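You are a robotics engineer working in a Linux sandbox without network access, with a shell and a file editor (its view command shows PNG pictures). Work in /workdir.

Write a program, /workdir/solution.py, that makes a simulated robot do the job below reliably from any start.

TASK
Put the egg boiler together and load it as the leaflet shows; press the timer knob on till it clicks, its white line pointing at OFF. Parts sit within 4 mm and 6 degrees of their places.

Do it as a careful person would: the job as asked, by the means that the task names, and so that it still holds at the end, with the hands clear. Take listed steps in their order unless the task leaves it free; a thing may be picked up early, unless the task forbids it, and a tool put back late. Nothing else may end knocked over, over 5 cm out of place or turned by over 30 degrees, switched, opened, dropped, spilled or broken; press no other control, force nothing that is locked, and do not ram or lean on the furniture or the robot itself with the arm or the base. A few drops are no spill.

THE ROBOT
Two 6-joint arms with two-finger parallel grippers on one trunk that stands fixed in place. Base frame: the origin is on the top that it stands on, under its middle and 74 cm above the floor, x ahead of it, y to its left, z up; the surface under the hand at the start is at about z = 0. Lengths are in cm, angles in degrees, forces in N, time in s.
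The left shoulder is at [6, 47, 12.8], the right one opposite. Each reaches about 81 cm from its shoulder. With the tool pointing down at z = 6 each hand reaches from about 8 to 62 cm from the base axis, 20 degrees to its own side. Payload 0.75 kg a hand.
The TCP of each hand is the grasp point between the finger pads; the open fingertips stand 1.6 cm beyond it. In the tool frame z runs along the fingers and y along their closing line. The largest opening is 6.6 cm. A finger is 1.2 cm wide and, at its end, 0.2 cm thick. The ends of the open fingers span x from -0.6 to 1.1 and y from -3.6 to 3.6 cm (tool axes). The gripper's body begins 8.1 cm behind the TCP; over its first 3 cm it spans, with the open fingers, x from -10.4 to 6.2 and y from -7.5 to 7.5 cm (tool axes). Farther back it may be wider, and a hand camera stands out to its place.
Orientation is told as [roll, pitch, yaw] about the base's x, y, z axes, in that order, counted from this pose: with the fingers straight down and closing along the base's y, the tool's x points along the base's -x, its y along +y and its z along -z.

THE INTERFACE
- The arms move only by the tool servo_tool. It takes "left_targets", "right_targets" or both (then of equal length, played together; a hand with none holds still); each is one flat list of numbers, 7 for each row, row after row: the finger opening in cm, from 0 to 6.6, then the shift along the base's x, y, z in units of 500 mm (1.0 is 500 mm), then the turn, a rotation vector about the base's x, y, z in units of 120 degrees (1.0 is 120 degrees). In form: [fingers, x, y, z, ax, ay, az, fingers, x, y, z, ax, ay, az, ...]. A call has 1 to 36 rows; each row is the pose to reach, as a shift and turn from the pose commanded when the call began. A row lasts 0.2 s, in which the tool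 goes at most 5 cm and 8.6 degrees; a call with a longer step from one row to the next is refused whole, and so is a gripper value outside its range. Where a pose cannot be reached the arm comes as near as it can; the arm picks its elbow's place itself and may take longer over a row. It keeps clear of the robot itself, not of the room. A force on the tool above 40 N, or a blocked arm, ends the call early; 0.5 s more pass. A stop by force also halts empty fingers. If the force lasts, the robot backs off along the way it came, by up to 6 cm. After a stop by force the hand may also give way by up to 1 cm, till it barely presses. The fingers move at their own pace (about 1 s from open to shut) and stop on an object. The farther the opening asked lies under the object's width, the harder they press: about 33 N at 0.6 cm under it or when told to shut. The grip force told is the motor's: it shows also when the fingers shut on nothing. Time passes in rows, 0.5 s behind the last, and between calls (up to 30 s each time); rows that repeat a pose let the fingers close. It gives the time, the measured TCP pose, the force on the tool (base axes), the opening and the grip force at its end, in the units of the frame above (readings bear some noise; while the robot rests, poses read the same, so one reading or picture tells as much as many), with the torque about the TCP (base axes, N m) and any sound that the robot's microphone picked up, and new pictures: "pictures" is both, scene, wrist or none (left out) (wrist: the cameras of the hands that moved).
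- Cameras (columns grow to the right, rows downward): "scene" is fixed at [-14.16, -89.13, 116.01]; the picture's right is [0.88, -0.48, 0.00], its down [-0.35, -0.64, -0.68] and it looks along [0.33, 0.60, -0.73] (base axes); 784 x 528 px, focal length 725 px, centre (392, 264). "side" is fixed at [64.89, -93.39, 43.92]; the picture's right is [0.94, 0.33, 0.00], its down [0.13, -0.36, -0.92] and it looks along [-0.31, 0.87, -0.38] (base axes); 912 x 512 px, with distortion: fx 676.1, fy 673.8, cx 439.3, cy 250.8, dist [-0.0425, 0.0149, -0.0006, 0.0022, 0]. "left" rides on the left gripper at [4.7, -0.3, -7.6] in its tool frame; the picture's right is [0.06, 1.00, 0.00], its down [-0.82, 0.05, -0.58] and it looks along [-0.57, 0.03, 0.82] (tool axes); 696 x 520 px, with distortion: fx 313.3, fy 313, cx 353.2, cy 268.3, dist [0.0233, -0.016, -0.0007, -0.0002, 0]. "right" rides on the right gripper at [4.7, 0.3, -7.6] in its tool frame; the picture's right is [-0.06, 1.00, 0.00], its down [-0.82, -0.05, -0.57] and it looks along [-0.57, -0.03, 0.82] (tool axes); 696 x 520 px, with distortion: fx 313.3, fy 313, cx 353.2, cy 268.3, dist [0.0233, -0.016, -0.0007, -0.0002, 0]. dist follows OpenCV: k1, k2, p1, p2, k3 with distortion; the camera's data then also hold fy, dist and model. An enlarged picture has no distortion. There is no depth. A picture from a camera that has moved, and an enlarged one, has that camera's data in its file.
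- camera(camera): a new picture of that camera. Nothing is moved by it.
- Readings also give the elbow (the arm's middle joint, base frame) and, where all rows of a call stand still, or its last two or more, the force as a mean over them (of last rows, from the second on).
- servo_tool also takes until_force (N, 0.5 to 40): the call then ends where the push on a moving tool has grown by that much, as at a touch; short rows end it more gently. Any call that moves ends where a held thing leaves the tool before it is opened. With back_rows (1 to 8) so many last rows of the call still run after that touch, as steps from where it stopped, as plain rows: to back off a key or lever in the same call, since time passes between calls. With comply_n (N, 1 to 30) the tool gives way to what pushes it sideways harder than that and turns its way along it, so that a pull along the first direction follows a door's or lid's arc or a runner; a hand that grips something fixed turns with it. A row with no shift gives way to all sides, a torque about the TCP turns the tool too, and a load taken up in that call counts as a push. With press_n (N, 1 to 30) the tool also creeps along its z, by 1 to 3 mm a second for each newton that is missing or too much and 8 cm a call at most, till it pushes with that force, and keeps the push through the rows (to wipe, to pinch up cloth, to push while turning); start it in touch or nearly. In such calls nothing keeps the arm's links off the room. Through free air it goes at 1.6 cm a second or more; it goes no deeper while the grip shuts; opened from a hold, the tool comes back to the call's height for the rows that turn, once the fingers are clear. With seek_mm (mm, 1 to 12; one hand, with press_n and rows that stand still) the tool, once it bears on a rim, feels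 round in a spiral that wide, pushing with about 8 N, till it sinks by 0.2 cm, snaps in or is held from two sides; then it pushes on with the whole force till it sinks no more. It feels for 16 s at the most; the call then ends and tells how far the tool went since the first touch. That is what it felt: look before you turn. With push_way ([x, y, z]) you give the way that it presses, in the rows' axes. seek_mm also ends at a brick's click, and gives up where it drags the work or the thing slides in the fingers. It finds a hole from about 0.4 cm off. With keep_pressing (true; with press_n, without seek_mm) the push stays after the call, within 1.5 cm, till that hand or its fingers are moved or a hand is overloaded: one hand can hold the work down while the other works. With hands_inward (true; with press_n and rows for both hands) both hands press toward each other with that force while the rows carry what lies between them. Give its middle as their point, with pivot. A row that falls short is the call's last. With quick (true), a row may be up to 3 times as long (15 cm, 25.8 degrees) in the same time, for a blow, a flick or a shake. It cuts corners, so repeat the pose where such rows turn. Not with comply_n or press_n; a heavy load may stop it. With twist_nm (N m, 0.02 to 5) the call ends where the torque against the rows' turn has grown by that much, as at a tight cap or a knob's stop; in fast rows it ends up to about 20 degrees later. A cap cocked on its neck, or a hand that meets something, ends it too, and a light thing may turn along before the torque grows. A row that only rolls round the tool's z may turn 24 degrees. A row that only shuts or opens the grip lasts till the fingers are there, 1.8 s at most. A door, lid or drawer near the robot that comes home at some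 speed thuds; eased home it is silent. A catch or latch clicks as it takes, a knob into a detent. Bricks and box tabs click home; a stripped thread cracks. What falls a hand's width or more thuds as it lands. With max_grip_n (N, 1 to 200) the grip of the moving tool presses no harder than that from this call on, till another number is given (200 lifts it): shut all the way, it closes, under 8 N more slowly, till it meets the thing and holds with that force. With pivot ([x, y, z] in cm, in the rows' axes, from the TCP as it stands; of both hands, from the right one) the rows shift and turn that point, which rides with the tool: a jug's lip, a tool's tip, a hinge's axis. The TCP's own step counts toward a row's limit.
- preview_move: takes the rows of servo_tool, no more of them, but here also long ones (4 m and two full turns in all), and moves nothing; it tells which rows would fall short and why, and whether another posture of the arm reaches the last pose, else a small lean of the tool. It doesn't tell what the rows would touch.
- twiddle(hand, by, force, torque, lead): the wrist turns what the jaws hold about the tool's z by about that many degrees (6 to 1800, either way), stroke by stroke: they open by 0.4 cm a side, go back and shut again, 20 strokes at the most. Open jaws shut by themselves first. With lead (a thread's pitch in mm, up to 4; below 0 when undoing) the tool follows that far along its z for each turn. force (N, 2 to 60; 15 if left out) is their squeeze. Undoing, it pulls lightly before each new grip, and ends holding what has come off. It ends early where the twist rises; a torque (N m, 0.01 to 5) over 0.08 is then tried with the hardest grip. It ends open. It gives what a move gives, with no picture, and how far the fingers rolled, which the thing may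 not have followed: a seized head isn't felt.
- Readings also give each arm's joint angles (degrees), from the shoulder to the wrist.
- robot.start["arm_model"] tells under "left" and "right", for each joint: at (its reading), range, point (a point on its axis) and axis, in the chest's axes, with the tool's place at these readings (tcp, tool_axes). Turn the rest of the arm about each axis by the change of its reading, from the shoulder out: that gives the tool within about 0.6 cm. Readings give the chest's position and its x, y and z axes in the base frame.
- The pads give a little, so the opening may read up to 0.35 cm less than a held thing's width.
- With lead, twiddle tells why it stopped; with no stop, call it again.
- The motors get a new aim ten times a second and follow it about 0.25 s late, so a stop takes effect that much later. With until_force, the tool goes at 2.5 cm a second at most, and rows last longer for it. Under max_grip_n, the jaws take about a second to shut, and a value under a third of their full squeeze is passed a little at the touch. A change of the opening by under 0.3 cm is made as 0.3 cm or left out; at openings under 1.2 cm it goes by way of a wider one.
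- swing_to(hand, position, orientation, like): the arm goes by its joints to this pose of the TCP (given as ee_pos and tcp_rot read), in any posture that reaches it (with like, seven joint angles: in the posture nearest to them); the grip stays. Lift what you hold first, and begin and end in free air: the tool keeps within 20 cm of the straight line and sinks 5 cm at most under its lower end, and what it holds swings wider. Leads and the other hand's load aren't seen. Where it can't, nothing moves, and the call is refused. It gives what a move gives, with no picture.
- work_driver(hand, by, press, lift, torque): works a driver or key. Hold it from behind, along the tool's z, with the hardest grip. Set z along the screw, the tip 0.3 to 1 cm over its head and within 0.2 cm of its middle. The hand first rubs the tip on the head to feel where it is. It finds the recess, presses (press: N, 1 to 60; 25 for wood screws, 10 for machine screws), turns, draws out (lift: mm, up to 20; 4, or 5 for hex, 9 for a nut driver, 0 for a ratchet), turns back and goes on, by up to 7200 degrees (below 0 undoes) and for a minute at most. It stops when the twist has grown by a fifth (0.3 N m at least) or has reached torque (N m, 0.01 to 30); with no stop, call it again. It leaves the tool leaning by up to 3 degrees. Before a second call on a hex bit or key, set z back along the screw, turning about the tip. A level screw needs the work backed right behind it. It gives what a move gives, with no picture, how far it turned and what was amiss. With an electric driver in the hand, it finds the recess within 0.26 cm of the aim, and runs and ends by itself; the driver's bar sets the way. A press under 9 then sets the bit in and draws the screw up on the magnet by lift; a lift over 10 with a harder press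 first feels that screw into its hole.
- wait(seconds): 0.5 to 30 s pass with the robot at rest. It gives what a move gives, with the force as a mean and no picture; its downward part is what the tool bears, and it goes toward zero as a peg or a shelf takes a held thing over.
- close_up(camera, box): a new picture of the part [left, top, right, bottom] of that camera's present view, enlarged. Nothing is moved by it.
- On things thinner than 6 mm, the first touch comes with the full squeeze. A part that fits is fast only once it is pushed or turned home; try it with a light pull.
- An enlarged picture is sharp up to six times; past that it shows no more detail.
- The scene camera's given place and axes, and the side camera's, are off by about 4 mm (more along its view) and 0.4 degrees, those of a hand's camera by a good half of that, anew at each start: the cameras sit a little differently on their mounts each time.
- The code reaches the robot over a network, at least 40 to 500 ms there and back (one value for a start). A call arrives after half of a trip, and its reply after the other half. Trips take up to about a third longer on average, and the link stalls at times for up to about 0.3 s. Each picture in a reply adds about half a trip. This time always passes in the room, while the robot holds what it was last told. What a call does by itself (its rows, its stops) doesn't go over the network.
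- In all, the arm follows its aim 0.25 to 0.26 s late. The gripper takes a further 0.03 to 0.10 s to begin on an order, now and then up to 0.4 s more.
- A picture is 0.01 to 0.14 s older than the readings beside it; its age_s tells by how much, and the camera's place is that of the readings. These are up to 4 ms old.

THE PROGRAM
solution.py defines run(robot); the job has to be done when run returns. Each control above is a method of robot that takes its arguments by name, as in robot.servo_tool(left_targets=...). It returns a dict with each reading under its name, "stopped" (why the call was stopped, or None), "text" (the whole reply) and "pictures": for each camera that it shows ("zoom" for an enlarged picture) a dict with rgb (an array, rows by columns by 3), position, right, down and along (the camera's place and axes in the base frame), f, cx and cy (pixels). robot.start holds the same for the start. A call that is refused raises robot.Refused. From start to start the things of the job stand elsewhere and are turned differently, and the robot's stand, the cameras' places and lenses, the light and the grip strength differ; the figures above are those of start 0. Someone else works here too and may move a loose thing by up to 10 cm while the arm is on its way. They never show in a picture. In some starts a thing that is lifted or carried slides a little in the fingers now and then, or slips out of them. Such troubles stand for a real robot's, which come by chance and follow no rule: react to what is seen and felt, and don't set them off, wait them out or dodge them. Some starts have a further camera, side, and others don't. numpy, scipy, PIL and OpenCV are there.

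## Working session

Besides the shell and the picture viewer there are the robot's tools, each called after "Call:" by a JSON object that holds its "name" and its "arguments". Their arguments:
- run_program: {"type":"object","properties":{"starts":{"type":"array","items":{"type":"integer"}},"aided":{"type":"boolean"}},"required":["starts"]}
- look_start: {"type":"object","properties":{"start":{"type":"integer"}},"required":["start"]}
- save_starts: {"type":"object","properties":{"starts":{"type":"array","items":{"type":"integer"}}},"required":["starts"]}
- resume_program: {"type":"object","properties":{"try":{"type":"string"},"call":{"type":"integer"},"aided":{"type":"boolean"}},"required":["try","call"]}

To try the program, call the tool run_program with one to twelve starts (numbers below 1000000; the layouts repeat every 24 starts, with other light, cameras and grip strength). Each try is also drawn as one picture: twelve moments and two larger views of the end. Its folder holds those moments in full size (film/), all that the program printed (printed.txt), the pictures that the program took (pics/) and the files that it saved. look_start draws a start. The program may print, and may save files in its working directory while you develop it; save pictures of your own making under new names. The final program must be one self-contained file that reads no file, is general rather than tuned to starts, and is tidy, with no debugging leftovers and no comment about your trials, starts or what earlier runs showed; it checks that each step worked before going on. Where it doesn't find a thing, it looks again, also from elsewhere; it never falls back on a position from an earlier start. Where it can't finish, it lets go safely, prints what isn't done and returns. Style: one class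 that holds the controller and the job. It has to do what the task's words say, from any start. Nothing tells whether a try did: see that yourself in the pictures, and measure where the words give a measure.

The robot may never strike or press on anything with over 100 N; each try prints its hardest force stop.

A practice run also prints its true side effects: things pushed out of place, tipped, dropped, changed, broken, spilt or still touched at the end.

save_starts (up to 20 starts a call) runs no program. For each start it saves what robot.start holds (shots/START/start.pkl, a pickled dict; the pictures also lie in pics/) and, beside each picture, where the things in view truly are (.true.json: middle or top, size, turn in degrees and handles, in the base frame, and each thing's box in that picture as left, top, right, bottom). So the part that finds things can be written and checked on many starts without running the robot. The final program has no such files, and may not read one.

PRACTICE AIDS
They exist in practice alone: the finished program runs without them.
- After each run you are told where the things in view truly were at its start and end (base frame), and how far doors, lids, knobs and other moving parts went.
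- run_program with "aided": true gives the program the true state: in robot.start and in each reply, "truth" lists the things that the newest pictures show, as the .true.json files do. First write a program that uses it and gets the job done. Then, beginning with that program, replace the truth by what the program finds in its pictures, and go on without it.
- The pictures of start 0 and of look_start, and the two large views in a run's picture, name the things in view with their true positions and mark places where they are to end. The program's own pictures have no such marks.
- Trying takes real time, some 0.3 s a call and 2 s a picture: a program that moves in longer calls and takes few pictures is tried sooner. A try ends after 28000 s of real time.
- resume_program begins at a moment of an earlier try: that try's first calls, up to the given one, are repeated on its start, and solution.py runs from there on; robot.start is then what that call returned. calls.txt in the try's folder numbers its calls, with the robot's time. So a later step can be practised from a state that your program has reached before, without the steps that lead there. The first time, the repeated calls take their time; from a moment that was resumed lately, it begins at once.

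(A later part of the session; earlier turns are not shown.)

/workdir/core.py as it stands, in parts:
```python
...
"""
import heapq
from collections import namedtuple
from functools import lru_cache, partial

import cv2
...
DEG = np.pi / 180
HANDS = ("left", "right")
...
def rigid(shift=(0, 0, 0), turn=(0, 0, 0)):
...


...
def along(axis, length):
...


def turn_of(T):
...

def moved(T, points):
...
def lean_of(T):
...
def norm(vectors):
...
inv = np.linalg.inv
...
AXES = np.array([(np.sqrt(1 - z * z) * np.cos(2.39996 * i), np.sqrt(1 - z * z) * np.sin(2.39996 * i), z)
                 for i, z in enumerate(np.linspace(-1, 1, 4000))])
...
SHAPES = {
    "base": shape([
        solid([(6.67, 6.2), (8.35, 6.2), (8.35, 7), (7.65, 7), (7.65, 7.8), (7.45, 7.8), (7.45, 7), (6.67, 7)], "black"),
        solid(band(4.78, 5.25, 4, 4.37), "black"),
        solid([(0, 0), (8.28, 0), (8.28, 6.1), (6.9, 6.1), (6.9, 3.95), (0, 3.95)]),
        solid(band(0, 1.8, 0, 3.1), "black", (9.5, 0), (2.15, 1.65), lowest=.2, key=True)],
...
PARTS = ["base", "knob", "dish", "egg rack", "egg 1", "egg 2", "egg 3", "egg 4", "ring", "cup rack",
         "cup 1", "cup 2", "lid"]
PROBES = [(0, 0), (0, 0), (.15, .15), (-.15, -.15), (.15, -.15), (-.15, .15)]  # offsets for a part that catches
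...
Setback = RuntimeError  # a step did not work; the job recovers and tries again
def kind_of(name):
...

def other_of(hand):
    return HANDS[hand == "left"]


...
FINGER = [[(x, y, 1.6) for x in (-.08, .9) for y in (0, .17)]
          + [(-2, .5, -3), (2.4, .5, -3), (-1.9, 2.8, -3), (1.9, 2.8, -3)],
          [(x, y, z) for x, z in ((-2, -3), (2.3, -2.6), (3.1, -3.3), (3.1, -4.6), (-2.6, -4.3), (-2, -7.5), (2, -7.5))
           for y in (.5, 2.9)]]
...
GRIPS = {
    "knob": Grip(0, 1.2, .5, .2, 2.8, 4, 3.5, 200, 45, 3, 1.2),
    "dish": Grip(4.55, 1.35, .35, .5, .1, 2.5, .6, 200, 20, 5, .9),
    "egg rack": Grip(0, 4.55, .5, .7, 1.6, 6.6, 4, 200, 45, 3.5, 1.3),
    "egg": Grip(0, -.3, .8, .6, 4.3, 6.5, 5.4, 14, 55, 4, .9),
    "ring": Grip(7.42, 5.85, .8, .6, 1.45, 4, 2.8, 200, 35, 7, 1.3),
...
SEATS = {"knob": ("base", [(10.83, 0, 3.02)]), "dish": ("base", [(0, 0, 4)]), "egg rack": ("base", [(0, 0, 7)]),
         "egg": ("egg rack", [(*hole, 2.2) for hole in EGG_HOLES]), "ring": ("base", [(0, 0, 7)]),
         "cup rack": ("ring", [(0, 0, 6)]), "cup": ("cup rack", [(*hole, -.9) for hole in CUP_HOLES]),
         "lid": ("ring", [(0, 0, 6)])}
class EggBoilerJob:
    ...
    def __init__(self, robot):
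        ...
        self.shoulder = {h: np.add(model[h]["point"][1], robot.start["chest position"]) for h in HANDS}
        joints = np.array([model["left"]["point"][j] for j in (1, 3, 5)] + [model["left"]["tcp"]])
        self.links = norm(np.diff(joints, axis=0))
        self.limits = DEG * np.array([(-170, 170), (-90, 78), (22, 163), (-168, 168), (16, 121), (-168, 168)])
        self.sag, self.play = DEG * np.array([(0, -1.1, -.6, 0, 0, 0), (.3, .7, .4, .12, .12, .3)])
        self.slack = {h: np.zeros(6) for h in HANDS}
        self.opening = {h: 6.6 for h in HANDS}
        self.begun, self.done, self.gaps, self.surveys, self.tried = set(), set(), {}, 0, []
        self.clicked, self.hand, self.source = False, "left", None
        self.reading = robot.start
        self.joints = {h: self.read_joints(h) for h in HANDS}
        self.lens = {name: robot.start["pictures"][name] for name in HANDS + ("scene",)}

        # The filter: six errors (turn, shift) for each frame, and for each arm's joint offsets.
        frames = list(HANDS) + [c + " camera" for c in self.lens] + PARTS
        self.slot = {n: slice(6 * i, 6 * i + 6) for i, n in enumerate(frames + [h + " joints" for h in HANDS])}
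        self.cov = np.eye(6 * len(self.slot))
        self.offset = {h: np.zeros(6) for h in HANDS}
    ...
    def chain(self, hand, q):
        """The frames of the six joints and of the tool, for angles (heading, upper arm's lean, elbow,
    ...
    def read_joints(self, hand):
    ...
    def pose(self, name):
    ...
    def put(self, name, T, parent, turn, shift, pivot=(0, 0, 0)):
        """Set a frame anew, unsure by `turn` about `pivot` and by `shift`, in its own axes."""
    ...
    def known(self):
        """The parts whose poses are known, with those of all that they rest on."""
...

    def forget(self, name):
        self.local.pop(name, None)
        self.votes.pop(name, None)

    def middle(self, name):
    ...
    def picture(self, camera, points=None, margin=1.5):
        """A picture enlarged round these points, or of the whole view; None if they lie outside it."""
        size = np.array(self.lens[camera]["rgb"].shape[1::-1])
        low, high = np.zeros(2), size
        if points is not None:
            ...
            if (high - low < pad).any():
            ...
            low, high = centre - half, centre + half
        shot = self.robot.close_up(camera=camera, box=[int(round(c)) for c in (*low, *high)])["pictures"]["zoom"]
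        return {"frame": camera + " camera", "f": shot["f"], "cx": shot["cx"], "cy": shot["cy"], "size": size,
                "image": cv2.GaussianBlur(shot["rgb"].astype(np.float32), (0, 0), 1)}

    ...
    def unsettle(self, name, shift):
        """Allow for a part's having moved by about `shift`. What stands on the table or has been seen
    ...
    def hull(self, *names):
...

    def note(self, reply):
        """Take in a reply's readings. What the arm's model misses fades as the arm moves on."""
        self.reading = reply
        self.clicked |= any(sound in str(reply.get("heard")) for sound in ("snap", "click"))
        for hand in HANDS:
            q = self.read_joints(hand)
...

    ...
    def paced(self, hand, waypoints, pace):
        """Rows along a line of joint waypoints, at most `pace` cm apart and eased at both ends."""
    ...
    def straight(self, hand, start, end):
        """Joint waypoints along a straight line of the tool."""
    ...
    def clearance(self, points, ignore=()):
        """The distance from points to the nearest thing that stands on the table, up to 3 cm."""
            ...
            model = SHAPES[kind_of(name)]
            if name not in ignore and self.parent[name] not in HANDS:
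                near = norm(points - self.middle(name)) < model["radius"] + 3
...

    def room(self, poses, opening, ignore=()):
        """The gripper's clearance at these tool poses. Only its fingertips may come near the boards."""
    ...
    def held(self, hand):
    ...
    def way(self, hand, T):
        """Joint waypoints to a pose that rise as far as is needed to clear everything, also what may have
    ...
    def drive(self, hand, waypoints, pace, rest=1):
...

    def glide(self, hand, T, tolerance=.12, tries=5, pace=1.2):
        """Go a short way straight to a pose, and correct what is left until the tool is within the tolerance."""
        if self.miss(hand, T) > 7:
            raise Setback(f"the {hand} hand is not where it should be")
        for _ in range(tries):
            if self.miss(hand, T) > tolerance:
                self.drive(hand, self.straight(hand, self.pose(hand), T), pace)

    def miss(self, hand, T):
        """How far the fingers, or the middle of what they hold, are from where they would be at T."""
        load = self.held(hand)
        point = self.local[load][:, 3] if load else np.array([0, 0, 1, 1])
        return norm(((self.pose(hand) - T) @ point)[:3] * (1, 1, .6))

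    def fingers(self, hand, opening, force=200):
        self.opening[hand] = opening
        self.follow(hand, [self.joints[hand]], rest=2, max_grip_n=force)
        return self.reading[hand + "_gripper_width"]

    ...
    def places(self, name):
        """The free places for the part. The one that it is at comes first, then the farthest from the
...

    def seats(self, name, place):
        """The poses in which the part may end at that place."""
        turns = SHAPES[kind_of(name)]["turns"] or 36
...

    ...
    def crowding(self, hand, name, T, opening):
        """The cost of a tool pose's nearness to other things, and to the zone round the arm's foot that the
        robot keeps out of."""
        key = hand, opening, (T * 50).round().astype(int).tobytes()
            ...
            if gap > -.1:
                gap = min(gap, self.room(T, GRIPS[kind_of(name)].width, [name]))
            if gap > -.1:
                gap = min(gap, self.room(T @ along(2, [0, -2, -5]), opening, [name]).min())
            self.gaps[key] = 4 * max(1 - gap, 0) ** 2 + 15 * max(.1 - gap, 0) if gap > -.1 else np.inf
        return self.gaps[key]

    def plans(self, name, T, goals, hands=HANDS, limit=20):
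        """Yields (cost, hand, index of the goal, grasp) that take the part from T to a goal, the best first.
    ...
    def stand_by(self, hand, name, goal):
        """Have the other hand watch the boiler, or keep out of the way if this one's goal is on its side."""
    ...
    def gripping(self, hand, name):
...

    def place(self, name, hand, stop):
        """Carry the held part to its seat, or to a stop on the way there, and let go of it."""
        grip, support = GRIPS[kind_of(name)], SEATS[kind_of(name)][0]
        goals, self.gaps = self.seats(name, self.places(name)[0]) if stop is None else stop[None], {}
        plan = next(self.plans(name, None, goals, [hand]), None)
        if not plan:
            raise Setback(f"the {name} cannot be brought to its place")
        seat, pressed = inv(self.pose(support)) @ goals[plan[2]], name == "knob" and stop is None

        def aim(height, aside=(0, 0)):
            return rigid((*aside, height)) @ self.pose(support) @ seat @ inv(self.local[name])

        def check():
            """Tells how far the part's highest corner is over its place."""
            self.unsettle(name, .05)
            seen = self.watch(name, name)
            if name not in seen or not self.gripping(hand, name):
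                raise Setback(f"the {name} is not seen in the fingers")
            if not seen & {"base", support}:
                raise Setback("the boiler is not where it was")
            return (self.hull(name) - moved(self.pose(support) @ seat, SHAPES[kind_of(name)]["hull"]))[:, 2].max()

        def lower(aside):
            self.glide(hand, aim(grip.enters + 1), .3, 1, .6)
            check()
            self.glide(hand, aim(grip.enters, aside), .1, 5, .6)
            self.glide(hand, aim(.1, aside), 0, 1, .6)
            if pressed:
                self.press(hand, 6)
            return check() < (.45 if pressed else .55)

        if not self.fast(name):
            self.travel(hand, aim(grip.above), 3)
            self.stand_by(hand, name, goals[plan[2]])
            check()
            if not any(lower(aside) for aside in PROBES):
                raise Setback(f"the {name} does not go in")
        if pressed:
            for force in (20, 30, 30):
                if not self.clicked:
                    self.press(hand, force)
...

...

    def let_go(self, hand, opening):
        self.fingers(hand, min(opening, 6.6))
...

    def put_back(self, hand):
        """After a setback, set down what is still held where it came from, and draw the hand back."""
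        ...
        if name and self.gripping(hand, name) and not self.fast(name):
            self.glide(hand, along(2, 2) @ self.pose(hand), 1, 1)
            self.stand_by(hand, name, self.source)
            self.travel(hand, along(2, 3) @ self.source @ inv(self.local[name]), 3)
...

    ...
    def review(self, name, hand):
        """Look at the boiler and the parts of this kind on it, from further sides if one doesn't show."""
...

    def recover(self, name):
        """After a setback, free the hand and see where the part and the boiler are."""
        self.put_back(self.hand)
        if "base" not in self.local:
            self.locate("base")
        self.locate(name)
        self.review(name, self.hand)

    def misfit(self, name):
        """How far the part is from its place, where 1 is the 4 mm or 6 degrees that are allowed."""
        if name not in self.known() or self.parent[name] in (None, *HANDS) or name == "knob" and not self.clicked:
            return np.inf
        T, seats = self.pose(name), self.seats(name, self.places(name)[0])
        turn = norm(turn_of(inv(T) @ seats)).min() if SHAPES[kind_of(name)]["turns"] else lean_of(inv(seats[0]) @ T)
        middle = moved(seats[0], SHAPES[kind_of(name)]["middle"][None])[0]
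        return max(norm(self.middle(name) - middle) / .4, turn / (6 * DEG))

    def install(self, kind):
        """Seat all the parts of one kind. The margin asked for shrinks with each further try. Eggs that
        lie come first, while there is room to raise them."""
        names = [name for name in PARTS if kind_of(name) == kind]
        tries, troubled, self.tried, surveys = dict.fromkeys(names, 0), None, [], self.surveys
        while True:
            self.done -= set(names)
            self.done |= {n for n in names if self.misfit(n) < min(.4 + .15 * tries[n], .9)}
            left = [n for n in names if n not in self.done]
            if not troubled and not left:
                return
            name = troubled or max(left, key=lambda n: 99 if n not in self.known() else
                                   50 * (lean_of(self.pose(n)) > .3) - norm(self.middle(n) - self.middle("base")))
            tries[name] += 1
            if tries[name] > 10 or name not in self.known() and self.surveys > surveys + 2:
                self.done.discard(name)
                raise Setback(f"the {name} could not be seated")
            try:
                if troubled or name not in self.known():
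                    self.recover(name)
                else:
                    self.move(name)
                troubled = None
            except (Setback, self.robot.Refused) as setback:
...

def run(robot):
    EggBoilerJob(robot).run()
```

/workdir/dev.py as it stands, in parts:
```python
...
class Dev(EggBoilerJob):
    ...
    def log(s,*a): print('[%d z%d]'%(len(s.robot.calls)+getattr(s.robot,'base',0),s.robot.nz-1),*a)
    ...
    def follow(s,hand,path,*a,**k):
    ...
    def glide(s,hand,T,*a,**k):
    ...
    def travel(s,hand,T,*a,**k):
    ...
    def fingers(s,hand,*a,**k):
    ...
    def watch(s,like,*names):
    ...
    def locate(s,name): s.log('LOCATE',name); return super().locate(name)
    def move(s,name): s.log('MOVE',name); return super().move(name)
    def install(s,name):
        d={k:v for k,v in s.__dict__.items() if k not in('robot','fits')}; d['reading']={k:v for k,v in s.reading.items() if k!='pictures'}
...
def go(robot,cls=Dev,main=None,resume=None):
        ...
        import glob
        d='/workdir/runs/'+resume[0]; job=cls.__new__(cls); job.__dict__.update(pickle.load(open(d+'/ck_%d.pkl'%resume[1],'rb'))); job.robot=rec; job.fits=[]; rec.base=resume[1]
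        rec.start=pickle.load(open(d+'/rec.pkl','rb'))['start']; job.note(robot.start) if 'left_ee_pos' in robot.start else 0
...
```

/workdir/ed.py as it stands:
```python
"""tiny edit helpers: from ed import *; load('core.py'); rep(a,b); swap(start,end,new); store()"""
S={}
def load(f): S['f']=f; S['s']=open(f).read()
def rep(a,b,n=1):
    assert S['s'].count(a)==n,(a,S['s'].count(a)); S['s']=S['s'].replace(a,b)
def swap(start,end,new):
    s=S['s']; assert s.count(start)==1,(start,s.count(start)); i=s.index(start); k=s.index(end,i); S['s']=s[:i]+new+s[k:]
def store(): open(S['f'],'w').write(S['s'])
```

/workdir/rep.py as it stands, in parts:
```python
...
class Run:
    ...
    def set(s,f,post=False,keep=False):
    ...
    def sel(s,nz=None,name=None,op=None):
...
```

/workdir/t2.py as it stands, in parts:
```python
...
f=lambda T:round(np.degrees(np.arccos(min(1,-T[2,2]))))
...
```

View /workdir/view/a.png

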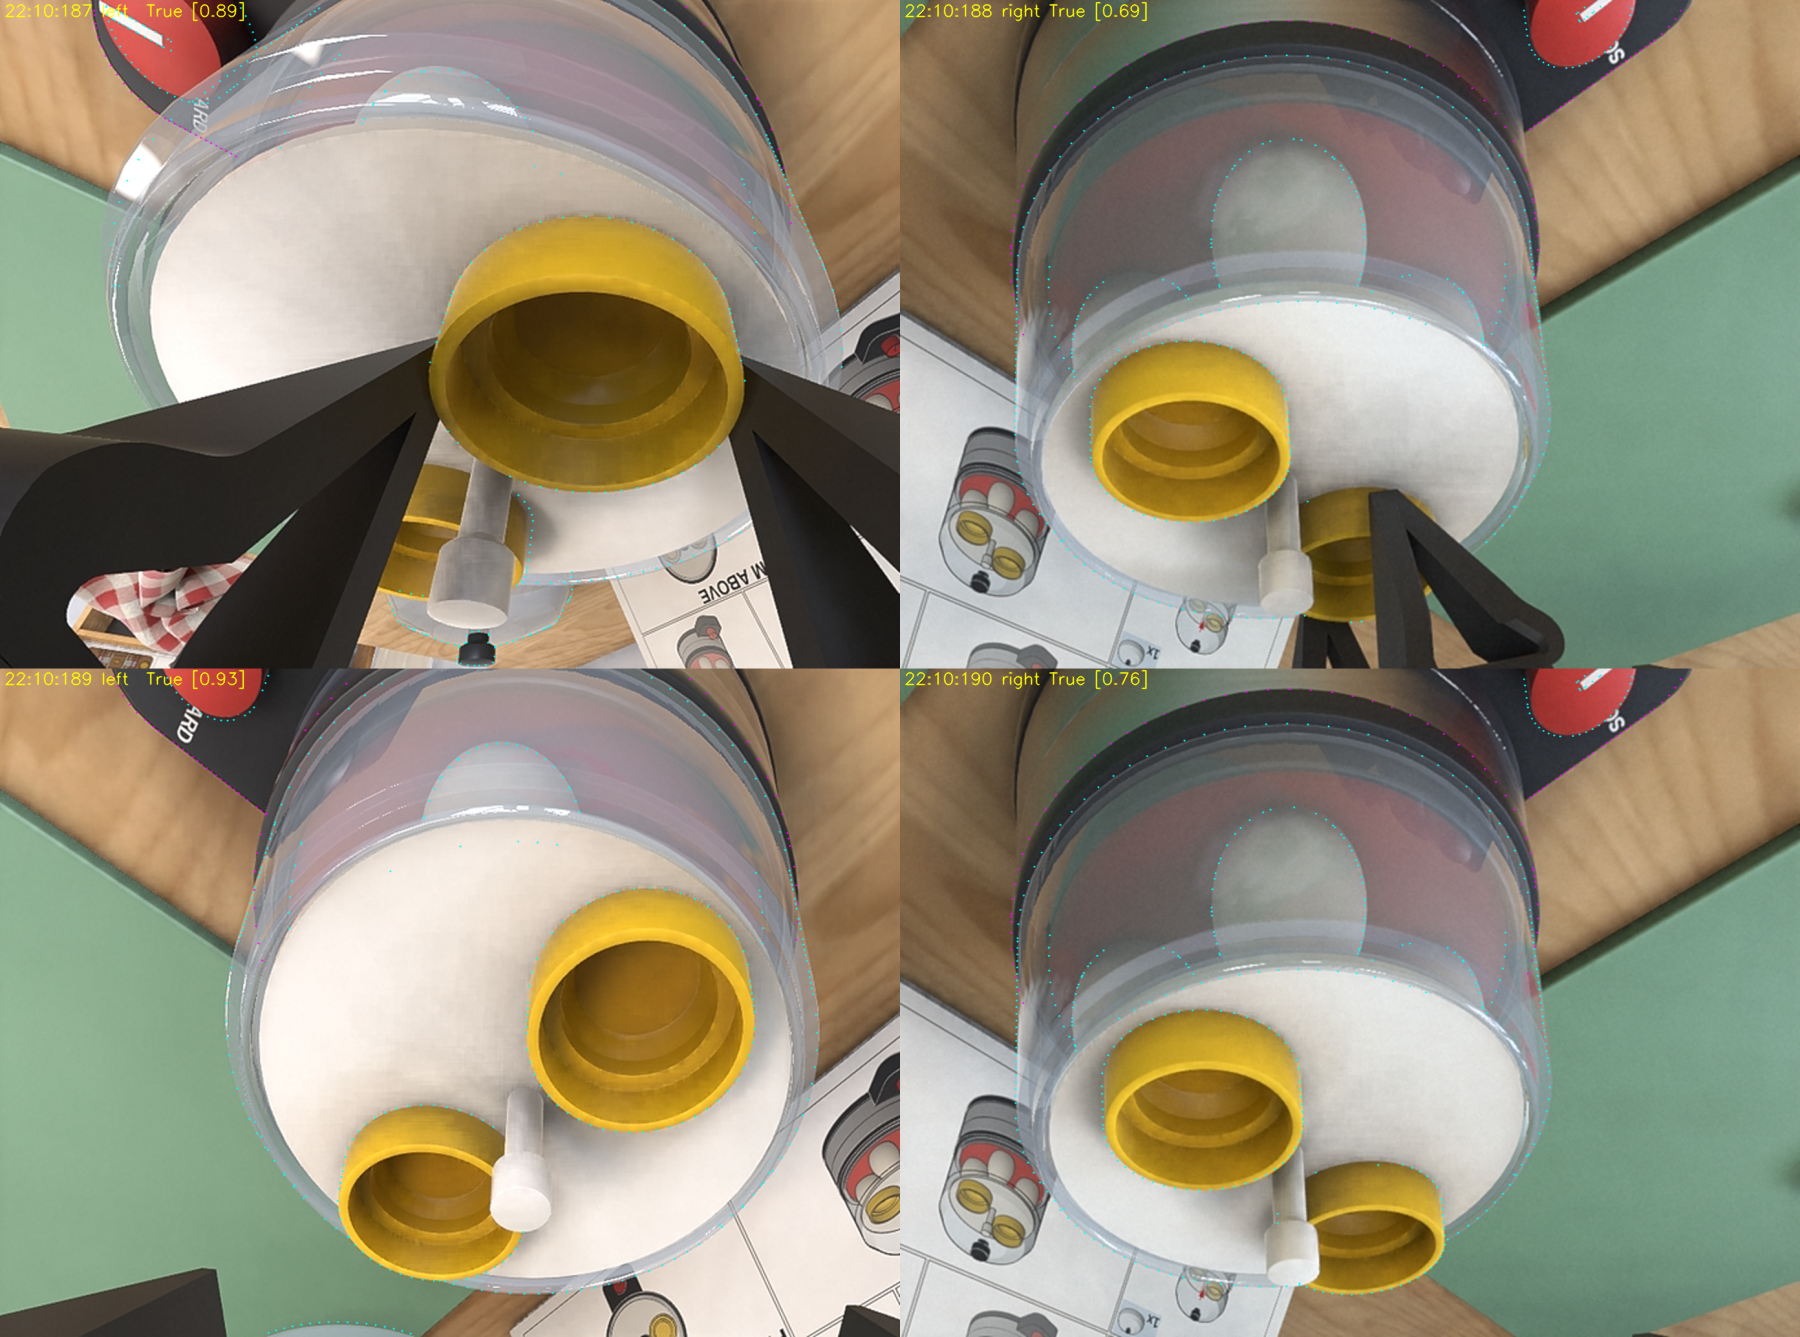

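```bash
cd /workdir && cat > c_.py <<'E'
from rep import *
R=Run('runs/022_start6'); f=R.sel(170,'lid')[-1]; j=R.set(f,post=True); j.reading=R.calls[407][2]; j.joints={h:j.read_joints(h) for h in HANDS}; j.opening['right']=0
src=R.sel(163,'lid')[-1]['post'][1]['lid']; hand='right'; T=along(2,3)@src@inv(j.local['lid'])
w=j.way(hand,T); print(np.degrees(w).round()); P=j.chain(hand,j.paced(hand,w,3)+j.offset[hand])[-1]@j.local[hand]@j.local['lid']
print((inv(j.pose('base'))@P)[:8,:3,3]); print(j.clearance(moved(P[:8],SHAPES['lid']['hull'])).min(1))
k,kw,d=R.calls[408]; print(np.array(kw['right_targets']).reshape(-1,7)[:8,1:4]*50)
E
OMP_NUM_THREADS=1 python3 c_.py
```

```text
[[ 55.  38.  50.  -1.  48.   5.]
 [ 55.  40.  34.  -0.  62.   5.]
 [ 24.  15.  91. -35.  48.  65.]
 [ 24.  20.  98. -44.  38.  77.]]
[[-0.13 -0.11 16.5 ]
 [-0.08 -0.03 18.69]
 [ 0.16  0.29 21.52]
 [-1.17  2.29 21.29]
 [-2.63  4.62 20.59]
 [-3.97  7.02 19.89]
 [-5.17  9.49 19.19]
 [-6.23 12.02 18.48]]
[1.97 2.98 2.98 2.98 2.98 2.2  2.61 2.98]
[[  0.07   0.12   0.57]
 [ -0.02   0.03   2.75]
 [ -0.31  -0.32   5.58]
 [  1.19  -2.8    6.26]
 [  2.92  -4.92   5.58]
 [  4.48  -7.18   4.84]
 [  5.89  -9.54   4.1 ]
 [  7.16 -11.99   3.36]]
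```

```bash
cd /workdir && cat > c_.py <<'E'
import pickle,numpy as np
r=pickle.load(open('runs/022_start6/rec.pkl','rb')); C=r['calls']
for j in (398,401,403,404,405,406,407,408,416,417):
    k,kw,d=C[j]; t=d.get('truth') or []
    print(j+1,k,d.get('clock'),[(x['name'][-8:],x['centre'],x['tilt'],x['yaw']) for x in t if x['name'] in('egg boiler base','white cup rack','steam ring','boiler lid')])
for j in range(399,408):
    k,kw,d=C[j]
    if k=='servo_tool': print(j+1,d['right_ee_pos'],d['right_tcp_rot'],d['right_force'],d['right_moment'],(np.array(kw['right_targets']).reshape(-1,7)[-1,1:]*[50,50,50,120,120,120]).round(2))
print(C[406][2]['text'][:300])
E
OMP_NUM_THREADS=1 python3 c_.py
```

```text
399 close_up None [('ler base', [39.3, 4.6, 3.9], 0, -87.0), ('eam ring', [41.8, 4.8, 10.4], 0, -89.0), ('cup rack', [41.9, 4.9, 15.3], 0, -86.0), ('iler lid', [41.9, 4.5, 18.6], 0, 127.0)]
402 servo_tool 598.2 [('ler base', [39.3, 4.6, 3.9], 0, -87.0), ('eam ring', [41.8, 4.8, 10.4], 0, -89.0), ('cup rack', [41.9, 4.9, 15.3], 0, -86.0), ('iler lid', [41.8, 4.8, 18.3], 0, 126.0)]
404 servo_tool 600.9 [('ler base', [39.3, 4.6, 3.9], 0, -87.0), ('eam ring', [41.8, 4.8, 10.4], 0, -89.0), ('cup rack', [41.9, 4.9, 15.3], 0, -86.0), ('iler lid', [41.9, 4.9, 17.2], 0, 126.0)]
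405 close_up None [('ler base', [39.3, 4.6, 3.9], 0, -87.0), ('eam ring', [41.8, 4.8, 10.4], 0, -89.0), ('cup rack', [41.9, 4.9, 15.3], 0, -86.0), ('iler lid', [41.9, 4.9, 17.2], 0, 126.0)]
406 close_up None [('ler base', [39.3, 4.6, 3.9], 0, -87.0), ('eam ring', [41.8, 4.8, 10.4], 0, -89.0), ('cup rack', [41.9, 4.9, 15.3], 0, -86.0), ('iler lid', [41.9, 4.9, 17.2], 0, 126.0)]
407 servo_tool 602.5 [('ler base', [39.2, 4.8, 3.9], 0, -87.0), ('eam ring', [41.8, 4.8, 10.4], 0, -94.0), ('cup rack', [41.7, 4.4, 15.9], 5, -87.0), ('iler lid', [41.8, 4.6, 17.5], 1, 116.0)]
408 servo_tool 604.1 [('ler base', [39.2, 4.8, 3.9], 0, -87.0), ('eam ring', [41.8, 4.8, 10.4], 0, -94.0), ('cup rack', [41.7, 4.4, 15.9], 5, -87.0), ('iler lid', [41.8, 4.6, 19.4], 2, 116.0)]
409 servo_tool 609.7 [('ler base', [39.2, 4.8, 3.9], 0, -87.0), ('eam ring', [41.8, 4.8, 10.4], 0, -94.0), ('cup rack', [41.7, 4.4, 15.9], 5, -87.0), ('iler lid', [51.8, -35.4, 8.0], 2, 42.0)]
417 close_up None [('ler base', [39.2, 4.8, 3.9], 0, -87.0), ('eam ring', [41.8, 4.8, 10.4], 0, -94.0), ('cup rack', [41.7, 4.4, 15.9], 5, -87.0), ('iler lid', [52.2, -35.7, 4.7], 4, 41.0)]
418 close_up None [('ler base', [39.2, 4.8, 3.9], 0, -87.0), ('eam ring', [41.8, 4.8, 10.4], 0, -94.0), ('cup rack', [41.7, 4.4, 15.9], 5, -87.0), ('iler lid', [52.2, -35.7, 4.7], 4, 41.0)]
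400 [41.83, 4.38, 22.2] [4.0, -43.6, 48.7] [10.8, 14.7, 2.9] [-0.16, 0.13, 0.06] [-0.48  0.41 -0.57  0.47  0.11 -0.9 ]
401 [41.67, 4.44, 22.3] [4.3, -43.4, 48.6] [-6.5, -13.2, -4.9] [0.17, 0.01, -0.01] [ 0.05  0.43 -0.95 -0.79  0.54  0.17]
402 [41.67, 4.7, 22.52] [4.0, -43.7, 49.0] [-8.3, -12.8, -5.1] [0.12, 0.05, -0.03] [ 0.09  0.22  0.15  0.11 -0.41  0.1 ]
403 [41.77, 4.68, 22.49] [3.8, -43.8, 49.0] [-1.1, -2.2, 0.2] [0.13, -0.07, 0.05] [ 0.48 -0.47 -0.57 -0.46  0.31 -0.64]
404 [41.8, 4.76, 21.42] [4.0, -44.0, 48.7] [2.5, 4.4, 8.0] [-0.37, 0.23, -0.1] [-0.02  0.03 -1.23  0.05  0.07  0.04]
407 [41.86, 4.66, 21.49] [3.9, -43.9, 48.9] [-4.2, -7.5, -3.5] [0.13, -0.23, 0.08] [-0.08 -0.38  1.18  1.04 -0.54 -0.77]
408 [41.79, 4.66, 23.41] [3.9, -43.9, 49.0] [-6.8, -9.8, -5.9] [0.15, -0.13, 0.0] [-0.04  0.02  2.32  0.2  -0.26  0.29]
clock: 602.5
left_ee_pos: [28.45, 21.14, 32.97]
left_tcp_rot: [1.1, -40.3, -50.7]
left_force: [1.8, -0.6, 2.6]
left_moment: [0.14, 0.13, 0.01]
left_gripper_width: 6.6
left_finger_force: 0.1
left_joint angles: [49.1, -26.6, 0.0, 105.2, -0.2, 61.1, -1.1]
left_elbow: [0.69, 53.1, 42.28]
right_ee_pos: [
```

```bash
cd /workdir && cp core.py core_v7.py && cat > /tmp/e.py <<'E'
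from ed import *
load('core.py')
rep("import heapq\nfrom collections import namedtuple\n","import heapq\nimport re\nfrom collections import Counter, namedtuple\n")
# listening
rep("""        shot = self.robot.close_up(camera=camera, box=[int(round(c)) for c in (*low, *high)])["pictures"]["zoom"]
""","""        reply = self.robot.close_up(camera=camera, box=[int(round(c)) for c in (*low, *high)])
        self.listen(reply)
        shot = reply["pictures"]["zoom"]
""")
rep("""    def note(self, reply):
""","""    def listen(self, reply):
        \"\"\"The knob snaps on, and pops when it comes off again.\"\"\"
        for sound in re.findall("snap|click|pop", str(reply.get("heard"))):
            self.clicked = sound != "pop"

    def note(self, reply):
""")
rep("""        self.clicked |= any(sound in str(reply.get("heard")) for sound in ("snap", "click"))
""","""        self.listen(reply)
""")
rep("""        self.clicked, self.hand, self.source = False, "left", None
""","""        self.tries, self.clicked, self.hand, self.source = Counter(), False, "left", None
""")
# carried things are no obstacles
rep("""    def forget(self, name):
""","""    def carried(self, name):
        return name in HANDS or bool(self.parent[name]) and self.carried(self.parent[name])

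    def forget(self, name):
""")
rep("if name not in ignore and self.parent[name] not in HANDS:","if name not in ignore and not self.carried(name):")
swap("    def glide(self","    def fingers(self",'''    def glide(self, hand, T, tolerance=.12, tries=5, pace=1.2):
        """Go a short way straight to a pose, and correct what is left until the tool is within the tolerance
        or bears on something that lies in its way down."""
        if self.miss(hand, T) > 7:
            raise Setback(f"the {hand} hand is not where it should be")
        for _ in range(tries):
            blocked = self.reading[hand + "_force"][2] > 15 and T[2, 3] < self.pose(hand)[2, 3]
            if self.miss(hand, T) > tolerance and not blocked:
                self.drive(hand, self.straight(hand, self.pose(hand), T), pace)

    def miss(self, hand, T):
        """How far the fingers, or the middle of what they hold, are from where they would be at T."""
        load, now = self.held(hand), self.pose(hand)
        point = self.local[load][:, 3] if load else np.array([0, 0, 1, 1])
        return max(norm(((now - T) @ point)[:3] * (1, 1, .6)), 3 * norm(turn_of(inv(T) @ now)))

''')
rep("""                gap = min(gap, self.room(T, GRIPS[kind_of(name)].width, [name]))
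            if gap > -.1:
                gap = min(gap, self.room(T @ along(2, [0, -2, -5]), opening, [name]).min())
""","""                gap = min(gap, self.room(T @ along(2, [0, -2, -5]), opening, [name]).min())
            if gap > -.1:
                gap = min(gap, self.room(along(2, [0, 1.2, 2.4, 3.6]) @ T, GRIPS[kind_of(name)].width, [name]).min())
""")
rep('''        """The cost of a tool pose's nearness to other things, and to the zone round the arm's foot that the
        robot keeps out of."""''','''        """The cost of a tool pose's nearness to other things, also on the ways there from behind and from
        above, and to the zone round the arm's foot that the robot keeps out of."""''')
rep('''    def seats(self, name, place):
''','''    def drift(self, kind, place):
        """How far the play of the parts under it has carried a place aside."""
        base = self.pose("base")
        offsets = moved(inv(base), place[None])[:, :2] - np.array(SEATS[kind][1])[:, :2]
        return base[:3, :2] @ offsets[norm(offsets).argmin()]

    def seats(self, name, place):
''')
swap("    def place(self","    def let_go(self",'''    def place(self, name, hand, stop):
        """Carry the held part to its seat, or to a stop on the way there, and let go of it."""
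        kind, self.gaps = kind_of(name), {}
        grip, support, place = GRIPS[kind], SEATS[kind][0], self.places(name)[0]
        if stop is None:  # the part's own play makes up for some of its place's drift
            goals = self.seats(name, place - self.drift(kind, place) * (0 if kind == "egg" else .4))
        else:
            goals = stop[None]
        plan = next(self.plans(name, None, along(2, .3) @ goals, [hand]), None)
        if not plan:
            raise Setback(f"the {name} cannot be brought to its place")
        seat, pressed = inv(self.pose(support)) @ goals[plan[2]], name == "knob" and stop is None
        hover, tolerance = (0, .07) if kind in ("egg", "knob") else (.15, .15)

        def aim(height, aside=(0, 0)):
            return rigid((*aside, height)) @ self.pose(support) @ seat @ inv(self.local[name])

        def check():
            """Tells how far the part's highest corner is over its place."""
            self.unsettle(name, .05)
            seen = self.watch(name, name)
            if name not in seen or not self.gripping(hand, name):
                raise Setback(f"the {name} is not seen in the fingers")
            if not seen & {"base", support}:
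                raise Setback("the boiler is not where it was")
            return (self.hull(name) - moved(self.pose(support) @ seat, SHAPES[kind]["hull"]))[:, 2].max()

        def lower(aside):
            self.glide(hand, aim(grip.enters + 1), .3, 1, .6)
            check()
            self.glide(hand, aim(grip.enters, aside), .1, 5, .6)
            self.glide(hand, aim(max(hover, .1), aside), 0, 1, .6)
            if pressed:
                self.press(hand, 6)
            return check() < .45 + hover + .1 * (kind == "egg")

        if not self.fast(name):
            self.travel(hand, aim(grip.above), 3)
            self.stand_by(hand, name, goals[plan[2]])
            check()
            if not any(lower(aside) for aside in PROBES):
                raise Setback(f"the {name} does not go in")
        self.glide(hand, aim(hover), tolerance, 2 if hover else 4, .6)
        self.put(name, self.pose(support) @ seat, support, 2 * DEG, (.2, .2, .1))
        if kind == "egg":
            self.put(name, self.pose(name), support, (.1, .1, .01), .06 if stop is None else .3, (0, 0, -.65))
            self.votes[name] = 6. * (AXES @ self.pose(name)[:3, 2] < .9)
        self.let_go(hand, max(grip.go, self.reading[hand + "_gripper_width"] + .5))
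        if pressed:
            self.press_home(hand)

    def press(self, hand, force):
        """Push down with this force, and ease off again."""
        for push in (force, 1):
            self.follow(hand, [self.joints[hand]] * 12, press_n=push, push_way=[0, 0, -1])

    def press_home(self, hand):
        """Press on the knob's top with the shut fingers until it clicks."""
        self.fingers(hand, 0)
        tips = moved(self.pose(hand), np.array(FINGER[0][:4:2]))
        T = rigid(self.pose("knob")[:3, 3] + (0, 0, 1.8) - tips[tips[:, 2].argmin()]) @ self.pose(hand)
        self.glide(hand, along(2, 1) @ T, .15)
        self.glide(hand, along(2, .2) @ T, .15, 2, .6)
        for force in (20, 30, 30):
            if not self.clicked:
                self.press(hand, force)
        self.glide(hand, along(2, 3) @ T, 1)
        self.opening[hand] = 6.6

    def fast(self, name):
        """Whether this is the knob and has clicked on, so that it may be turned but not lifted."""
        return name == "knob" and self.clicked

''')
rep("""            self.glide(hand, along(2, 2) @ self.pose(hand), 1, 1)
""","""            self.glide(hand, along(2, 3) @ self.pose(hand), 1, 1)
""")
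swap("    def recover(self","\n\ndef run(robot)",'''    def recover(self, name):
        """After a setback, free the hand and see where the part, the boiler and its top layer are."""
        self.put_back(self.hand)
        if "base" not in self.local:
            self.locate("base")
        self.locate(name)
        self.review(name, self.hand)
        beneath = self.beneath(kind_of(name))
        if beneath and beneath[-1] != SEATS[kind_of(name)][0]:
            self.done -= set(beneath)
            for other in beneath:
                self.unsettle(other, .3)
            self.review(beneath[-1], self.hand)
            self.done |= set(beneath)

    def beneath(self, kind):
        """The parts put in last before this kind, with their rack, while they can still be got at."""
        before = kind_of(PARTS[PARTS.index(parts_of(kind)[0]) - 1])
        covered = any(self.parent.get(name) not in (None, *HANDS) for name in parts_of(kind))
        if before == "base" or covered and kind not in ("egg", "cup"):
            return []
        return [SEATS[before][0]] * (before in ("egg", "cup")) + parts_of(before)

    def misfit(self, name):
        """How far the part is from its place, on what it rests on and on the base, where 1 is the 4 mm
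        or 6 degrees that are allowed. A rack's holes count too."""
        if name not in self.known() or self.parent[name] in (None, *HANDS) or name == "knob" and not self.clicked:
            return np.inf
        kind, T, place = kind_of(name), self.pose(name), self.places(name)[0]
        seats = self.seats(name, place)
        turn = norm(turn_of(inv(T) @ seats)).min() if SHAPES[kind]["turns"] else lean_of(inv(seats[0]) @ T)
        off = self.middle(name) - moved(seats[0], SHAPES[kind]["middle"][None])[0]
        offs = [off] + [off + self.drift(kind, place)] * (kind != "egg")
        if "rack" in name:
            offs += [self.drift(name[:3], hole) for hole in moved(T, np.array(SEATS[name[:3]][1]))]
        return max(norm(np.array(offs)).max() / .4, turn / (6 * DEG))

    def install(self, kind):
        """Seat all the parts of one kind, and again what has come out of place under them. The margin
        asked for shrinks with each further try. Eggs that lie come first, while there is room to raise them."""
        names, troubled, self.tried, surveys = parts_of(kind), None, [], self.surveys
        while True:
            for other in [] if troubled else self.beneath(kind):
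                if self.misfit(other) > (1.3 if other == "ring" else 1):
                    self.install(kind_of(other))
            self.done -= set(names)
            self.done |= {n for n in names if self.misfit(n) < min(.55 + .1 * self.tries[n], .9)}
            left = [n for n in names if n not in self.done]
            if not troubled and not left:
                return
            name = troubled or max(left, key=lambda n: 99 if n not in self.known() else
                                   50 * (lean_of(self.pose(n)) > .3) - norm(self.middle(n) - self.middle("base")))
            self.tries[name] += 1
            if self.tries[name] > 12 or name not in self.known() and self.surveys > surveys + 2:
                self.done.discard(name)
                raise Setback(f"the {name} could not be seated")
            try:
                if troubled or name not in self.known():
                    self.recover(name)
                else:
                    self.move(name)
                troubled = None
            except Exception as setback:
                print(f"Trying again: {setback}.")
                troubled = name

    def assemble(self):
        for kind in SEATS:
            if not any(kind_of(name) == kind for name in self.done):
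                self.install(kind)

    def run(self):
        for step in (self.survey, self.assemble, lambda: self.put_back(self.hand), *(partial(self.park, h) for h in HANDS)):
            try:
                step()
            except Exception as setback:
                print(f"Stopping: {setback}.")
        left = [name for name in PARTS[1:] if name not in self.done]
        print("Not in place: " + ", ".join(left) + "." if left else "The egg boiler is put together and loaded.")
''')
rep('''def other_of(hand):''','''def parts_of(kind):
    return [name for name in PARTS if kind_of(name) == kind]


def other_of(hand):''')
store()
load('dev.py')
rep("""    def move(s,name): s.log('MOVE',name); return super().move(name)
""","""    def guard(s,f,*a):
        try: return f(*a)
        except Exception as e:
            if type(e) is not RuntimeError: print('Error',traceback.format_exc())
            raise
    def move(s,name): s.log('MOVE',name); return s.guard(super().move,name)
    def recover(s,name): s.log('RECOVER',name); return s.guard(super().recover,name)
    def assemble(s): return s.guard(super().assemble)
    def press(s,hand,force):
        super().press(hand,force); s.log('PRESS',force,s.clicked,s.robot.calls[-2][2][hand+'_force'])
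""")
rep("job.robot=rec; job.fits=[];","job.robot=rec; job.fits=[]; job.__dict__.setdefault('tries',Counter());")
store()
E
python3 /tmp/e.py && python3 -c "import dev" && cat t2.py | head -40
```

```text
from truth import *
import time,sys
f=lambda T:round(np.degrees(np.arccos(min(1,-T[2,2]))))
only='-e' in sys.argv; args=[a for a in sys.argv[1:] if a!='-e']
for az in map(float,args[0].split(',')):
  for s in map(int,args[1:]):
    j=truejob(s,eggaz=az*DEG); out=[]
    eggs=sorted([n for n in j.known() if kind_of(n)=='egg'],key=lambda n:j.pose(n)[2,2])
    for n in PARTS[1:4]+eggs+PARTS[8:]:
        if n not in j.local:
            out.append(n+' unseen'); j.put(n,rigid((30,20,1)),None,.01,.1); j.put(n,j.seats(n,j.places(n)[0])[0],None,.01,.1); j.done.add(n); continue
        o=n; show=not only or lean_of(j.pose(n))>.5
        for k in range(4*show):
            t=time.time()
            try: h,G,goal=j.route(n)
            except RuntimeError: o+=' NONE'; break
            t=time.time()-t; goals=j.seats(n,j.places(n)[0]) if goal is None else goal[None]; p=next(j.plans(n,j.pose(n),goals))
            o+=' %s %.1f %d>%d'%(h[0],p[0],f(j.pose(n)@p[3]),f(goals[p[2]]@p[3]))+' +%.1f'%(inv(p[3])@G)[2,3]+(' sk%.1f'%abs(G[2,1]) if abs(G[2,1])>.1 else '')+(' (%.0fs)'%t if t>3 else '')
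            if goal is None: break
            j.put(n,goal,None,.01,.1); o+=' STOP%d'%np.degrees(lean_of(goal))
        if show: out.append(o)
        j.put(n,j.seats(n,j.places(n)[0])[0],None,.01,.1); j.done.add(n)
    print(int(az),s,' | '.join(out),flush=True)
```

```bash
cd /workdir && cat > c_.py <<'E'
import re,glob,numpy as np,collections
D=collections.defaultdict(list)
for d in glob.glob('runs/022_*'):
    for l in open(d+'/printed.txt'):
        m=re.search(r'glide (\(.*?\)) \[(.*?)\] left \[(.*?)\].*F (\[.*\])',l)
        if m: D[m[1]].append((float(m[3].split()[2]),eval(m[4])[2],len(m[2].split())))
for k,v in D.items():
    v=np.array(v); print(k,len(v),'dz',np.percentile(v[:,0],[0,2,50,98,100]).round(2),'Fz',np.percentile(v[:,1],[0,50,90,98,100]).round(1),'n',np.bincount(v[:,2].astype(int)))
E
python3 c_.py
```

```text
(0.25,) 184 dz [-0.4  -0.32  0.02  0.32  0.35] Fz [-6.2  3.   4.3  4.8  5.1] n [  0   0 125  40  17   2]
() 184 dz [-0.33 -0.18  0.03  0.15  0.24] Fz [-6.7  0.9  4.5  5.   5.7] n [ 0  0 69 33 29 53]
(1,) 182 dz [-0.42 -0.27  0.02  0.59  0.63] Fz [-8.9 -6.5 -5.5 -5.  -4.5] n [  0   0 182]
(0.3, 1, 0.6) 180 dz [-1.66 -0.33  0.35  1.    1.37] Fz [-7.4  2.   4.   4.8 12.7] n [  0 180]
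(0.1, 5, 0.6) 179 dz [-0.72 -0.26  0.    0.22  0.31] Fz [-7.4 -0.7  3.2  3.9  4.4] n [ 0  2 43 27 29 78]
(0, 1, 0.6) 179 dz [-0.84 -0.79 -0.12  0.09  0.21] Fz [-1.   3.7  7.8 12.4 14.6] n [  0 179]
(0.07, 4, 0.6) 78 dz [-0.52 -0.35 -0.06  0.16  0.23] Fz [-5.3  2.2  8.7 15.4 16.7] n [ 0 10 17  9 42]
(1, 2) 184 dz [-1.23 -0.35  0.21  1.11  1.29] Fz [-7.4 -5.  -0.   3.3  4.7] n [  0   0 184]
(1, 1) 18 dz [-0.3  -0.3  -0.11  1.12  1.5 ] Fz [-7.6 -6.4 -5.5 -4.9 -4.8] n [ 0 18]
(0.2, 2, 0.6) 18 dz [-0.24 -0.23  0.03  0.17  0.19] Fz [-7.7  3.3  4.6  9.  10.5] n [ 0  0 18]
(0.12, 4, 0.6) 86 dz [-0.27 -0.24 -0.11  0.03  0.04] Fz [-4.3  3.4  8.9 11.8 13.4] n [ 0 31 22 11 22]
```

```bash
cd /workdir && cat > /tmp/e.py <<'E'
from ed import *
load('core.py')
swap("    def glide(self","    def miss(self",'''    def glide(self, hand, T, tolerance=.12, tries=5, pace=1.2):
        """Go a short way straight to a pose, and correct what is left until the tool is within the tolerance.
        Gives up, with False, where the tool comes to bear on something."""
        if self.miss(hand, T) > 7:
            raise Setback(f"the {hand} hand is not where it should be")
        for _ in range(tries):
            if self.miss(hand, T) > tolerance:
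                self.drive(hand, self.straight(hand, self.pose(hand), T), pace)
                if self.reading[hand + "_force"][2] > 11 and self.pose(hand)[2, 3] > T[2, 3] + .1:
                    return False
        return True

''')
rep("""            self.glide(hand, aim(grip.enters + 1), .3, 1, .6)
            check()
            self.glide(hand, aim(grip.enters, aside), .1, 5, .6)
            self.glide(hand, aim(max(hover, .1), aside), 0, 1, .6)
            if pressed:
                self.press(hand, 6)
""","""            free = self.glide(hand, aim(grip.enters + 1), .3, 1, .6)
            check()
            if not (free and self.glide(hand, aim(grip.enters, aside), .1, 5, .6)):
                raise Setback(f"something is in the way of the {name}")
            self.glide(hand, aim(max(hover, .1), aside), 0, 1, .6)
            if pressed:
                self.press(hand, 6)
""")
rep("""        if pressed:
            self.press_home(hand)""","""        if pressed and not self.clicked:
            self.press_home(hand)""")
rep("""        for force in (20, 30, 30):
            if not self.clicked:
                self.press(hand, force)
""","""        for force in (20, 30, 30):
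            self.press(hand, force)
            if self.clicked:
                break
""")
rep("""            self.review(beneath[-1], self.hand)
            self.done |= set(beneath)
""","""            self.review(beneath[-1], self.hand)
""")
rep("""                    self.install(kind_of(other))
""","""                    self.install(kind_of(other))
                self.done.add(other)
""")
rep("""            offs += [self.drift(name[:3], hole) for hole in moved(T, np.array(SEATS[name[:3]][1]))]
""","""            load = name.split()[0]
            offs += [self.drift(load, hole) for hole in moved(T, np.array(SEATS[load][1]))]
""")
store()
E
python3 /tmp/e.py && python3 -c "import dev" && (OMP_NUM_THREADS=1 timeout 560 python3 t2.py 0 0 1 2 3 4 5 6 7 8 9 10 11 > /tmp/a.txt & OMP_NUM_THREADS=1 timeout 560 python3 t2.py 0 12 13 14 15 16 17 18 19 20 21 22 23 > /tmp/b.txt; wait); cat /tmp/a.txt /tmp/b.txt | python3 -c "
import sys,re
for l in sys.stdin:
    P=l.strip().split(' | '); print(P[0].split()[1], ' | '.join(p for p in P if 'NONE' in p or 'STOP' in p or 's)' in p or 'unseen' in p or any(float(x)>4 for x in re.findall(r' [lr] (\S+)',p))))"
```

```text
0 dish r 1.8 0>0 +0.5 (7s) | egg 1 l 6.9 21>25 +0.3 sk1.0 (40s) STOP89 r 1.7 36>54 +0.6 | egg 3 l 0.4 2>2 +0.6 (33s) STOP89 l 1.5 36>54 +0.6 | cup 2 l 1.8 10>10 +0.2 (3s)
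1 0 1 knob l 4.9 40>40 +0.2 (5s) STOP0 r 0.9 0>0 +0.2 (4s) | dish r 1.8 0>0 +0.5 (8s)
2 dish r 1.9 4>4 +0.4 (7s) | egg 1 l 1.4 0>1 +0.6 sk0.2 (62s) STOP89 l 1.5 36>54 +0.6
3 dish r 1.8 0>0 +0.5 (7s) | egg 1 l 2.1 16>16 +0.6 sk0.3 (66s) STOP89 r 1.9 36>54 +0.6
4 dish r 1.8 0>0 +0.5 (7s) | cup 2 l 1.7 7>7 +0.2 (3s)
5 dish r 1.8 0>0 +0.5 (7s) | egg 1 l 5.9 21>22 +0.6 sk0.9 (47s) STOP89 l 2.4 55>35 +0.5 (4s)
6 dish r 3.5 15>15 +0.4 (4s) | cup 2 l 1.5 4>4 +0.1 (4s)
7 dish r 4.5 18>18 +0.3 (10s) | cup 2 l 1.5 4>4 +0.1 (4s)
8 dish r 1.9 0>0 +0.5 (6s) | egg 1 l 2.2 21>31 +0.5 sk0.2 (79s) STOP89 r 2.2 36>54 +0.6
12 dish r 1.8 0>0 +0.5 (8s) | cup 2 l 1.6 7>7 +0.2 (3s)
13 dish r 1.9 0>0 +0.5 (7s)
14 dish r 1.9 0>0 +0.5 (7s) | cup 2 l 1.6 7>7 +0.2 (4s)
15 dish r 1.8 0>0 +0.5 (7s) | cup 2 l 1.8 10>10 +0.2 (3s)
16 dish r 1.7 0>0 +0.5 (9s)
17 dish r 1.7 0>0 +0.5 (9s) | egg 1 l 4.1 12>12 +0.5 sk0.9 (45s) STOP89 l 2.7 31>59 +0.3 | cup 2 l 1.3 2>2 +0.2 (4s)
18 dish r 1.8 0>0 +0.5 (8s)
19 dish r 1.8 0>0 +0.5 (8s)
20 dish r 1.8 0>0 +0.5 (7s)
21 dish r 1.8 0>0 +0.5 (7s) | egg 4 l 4.6 31>20 +0.3 sk0.5 (73s) STOP89 l 1.6 36>54 +0.6 | cup 2 l 1.7 7>7 +0.2 (3s)
22 dish r 1.7 0>0 +0.5 (9s)
23 0 23 knob r 0.0 4>4 +0.2 (5s) STOP0 l 10.1 10>10 +0.0 (4s) | dish r 1.8 0>0 +0.5 (8s) | cup 2 l 1.4 2>2 +0.2 (4s)
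```

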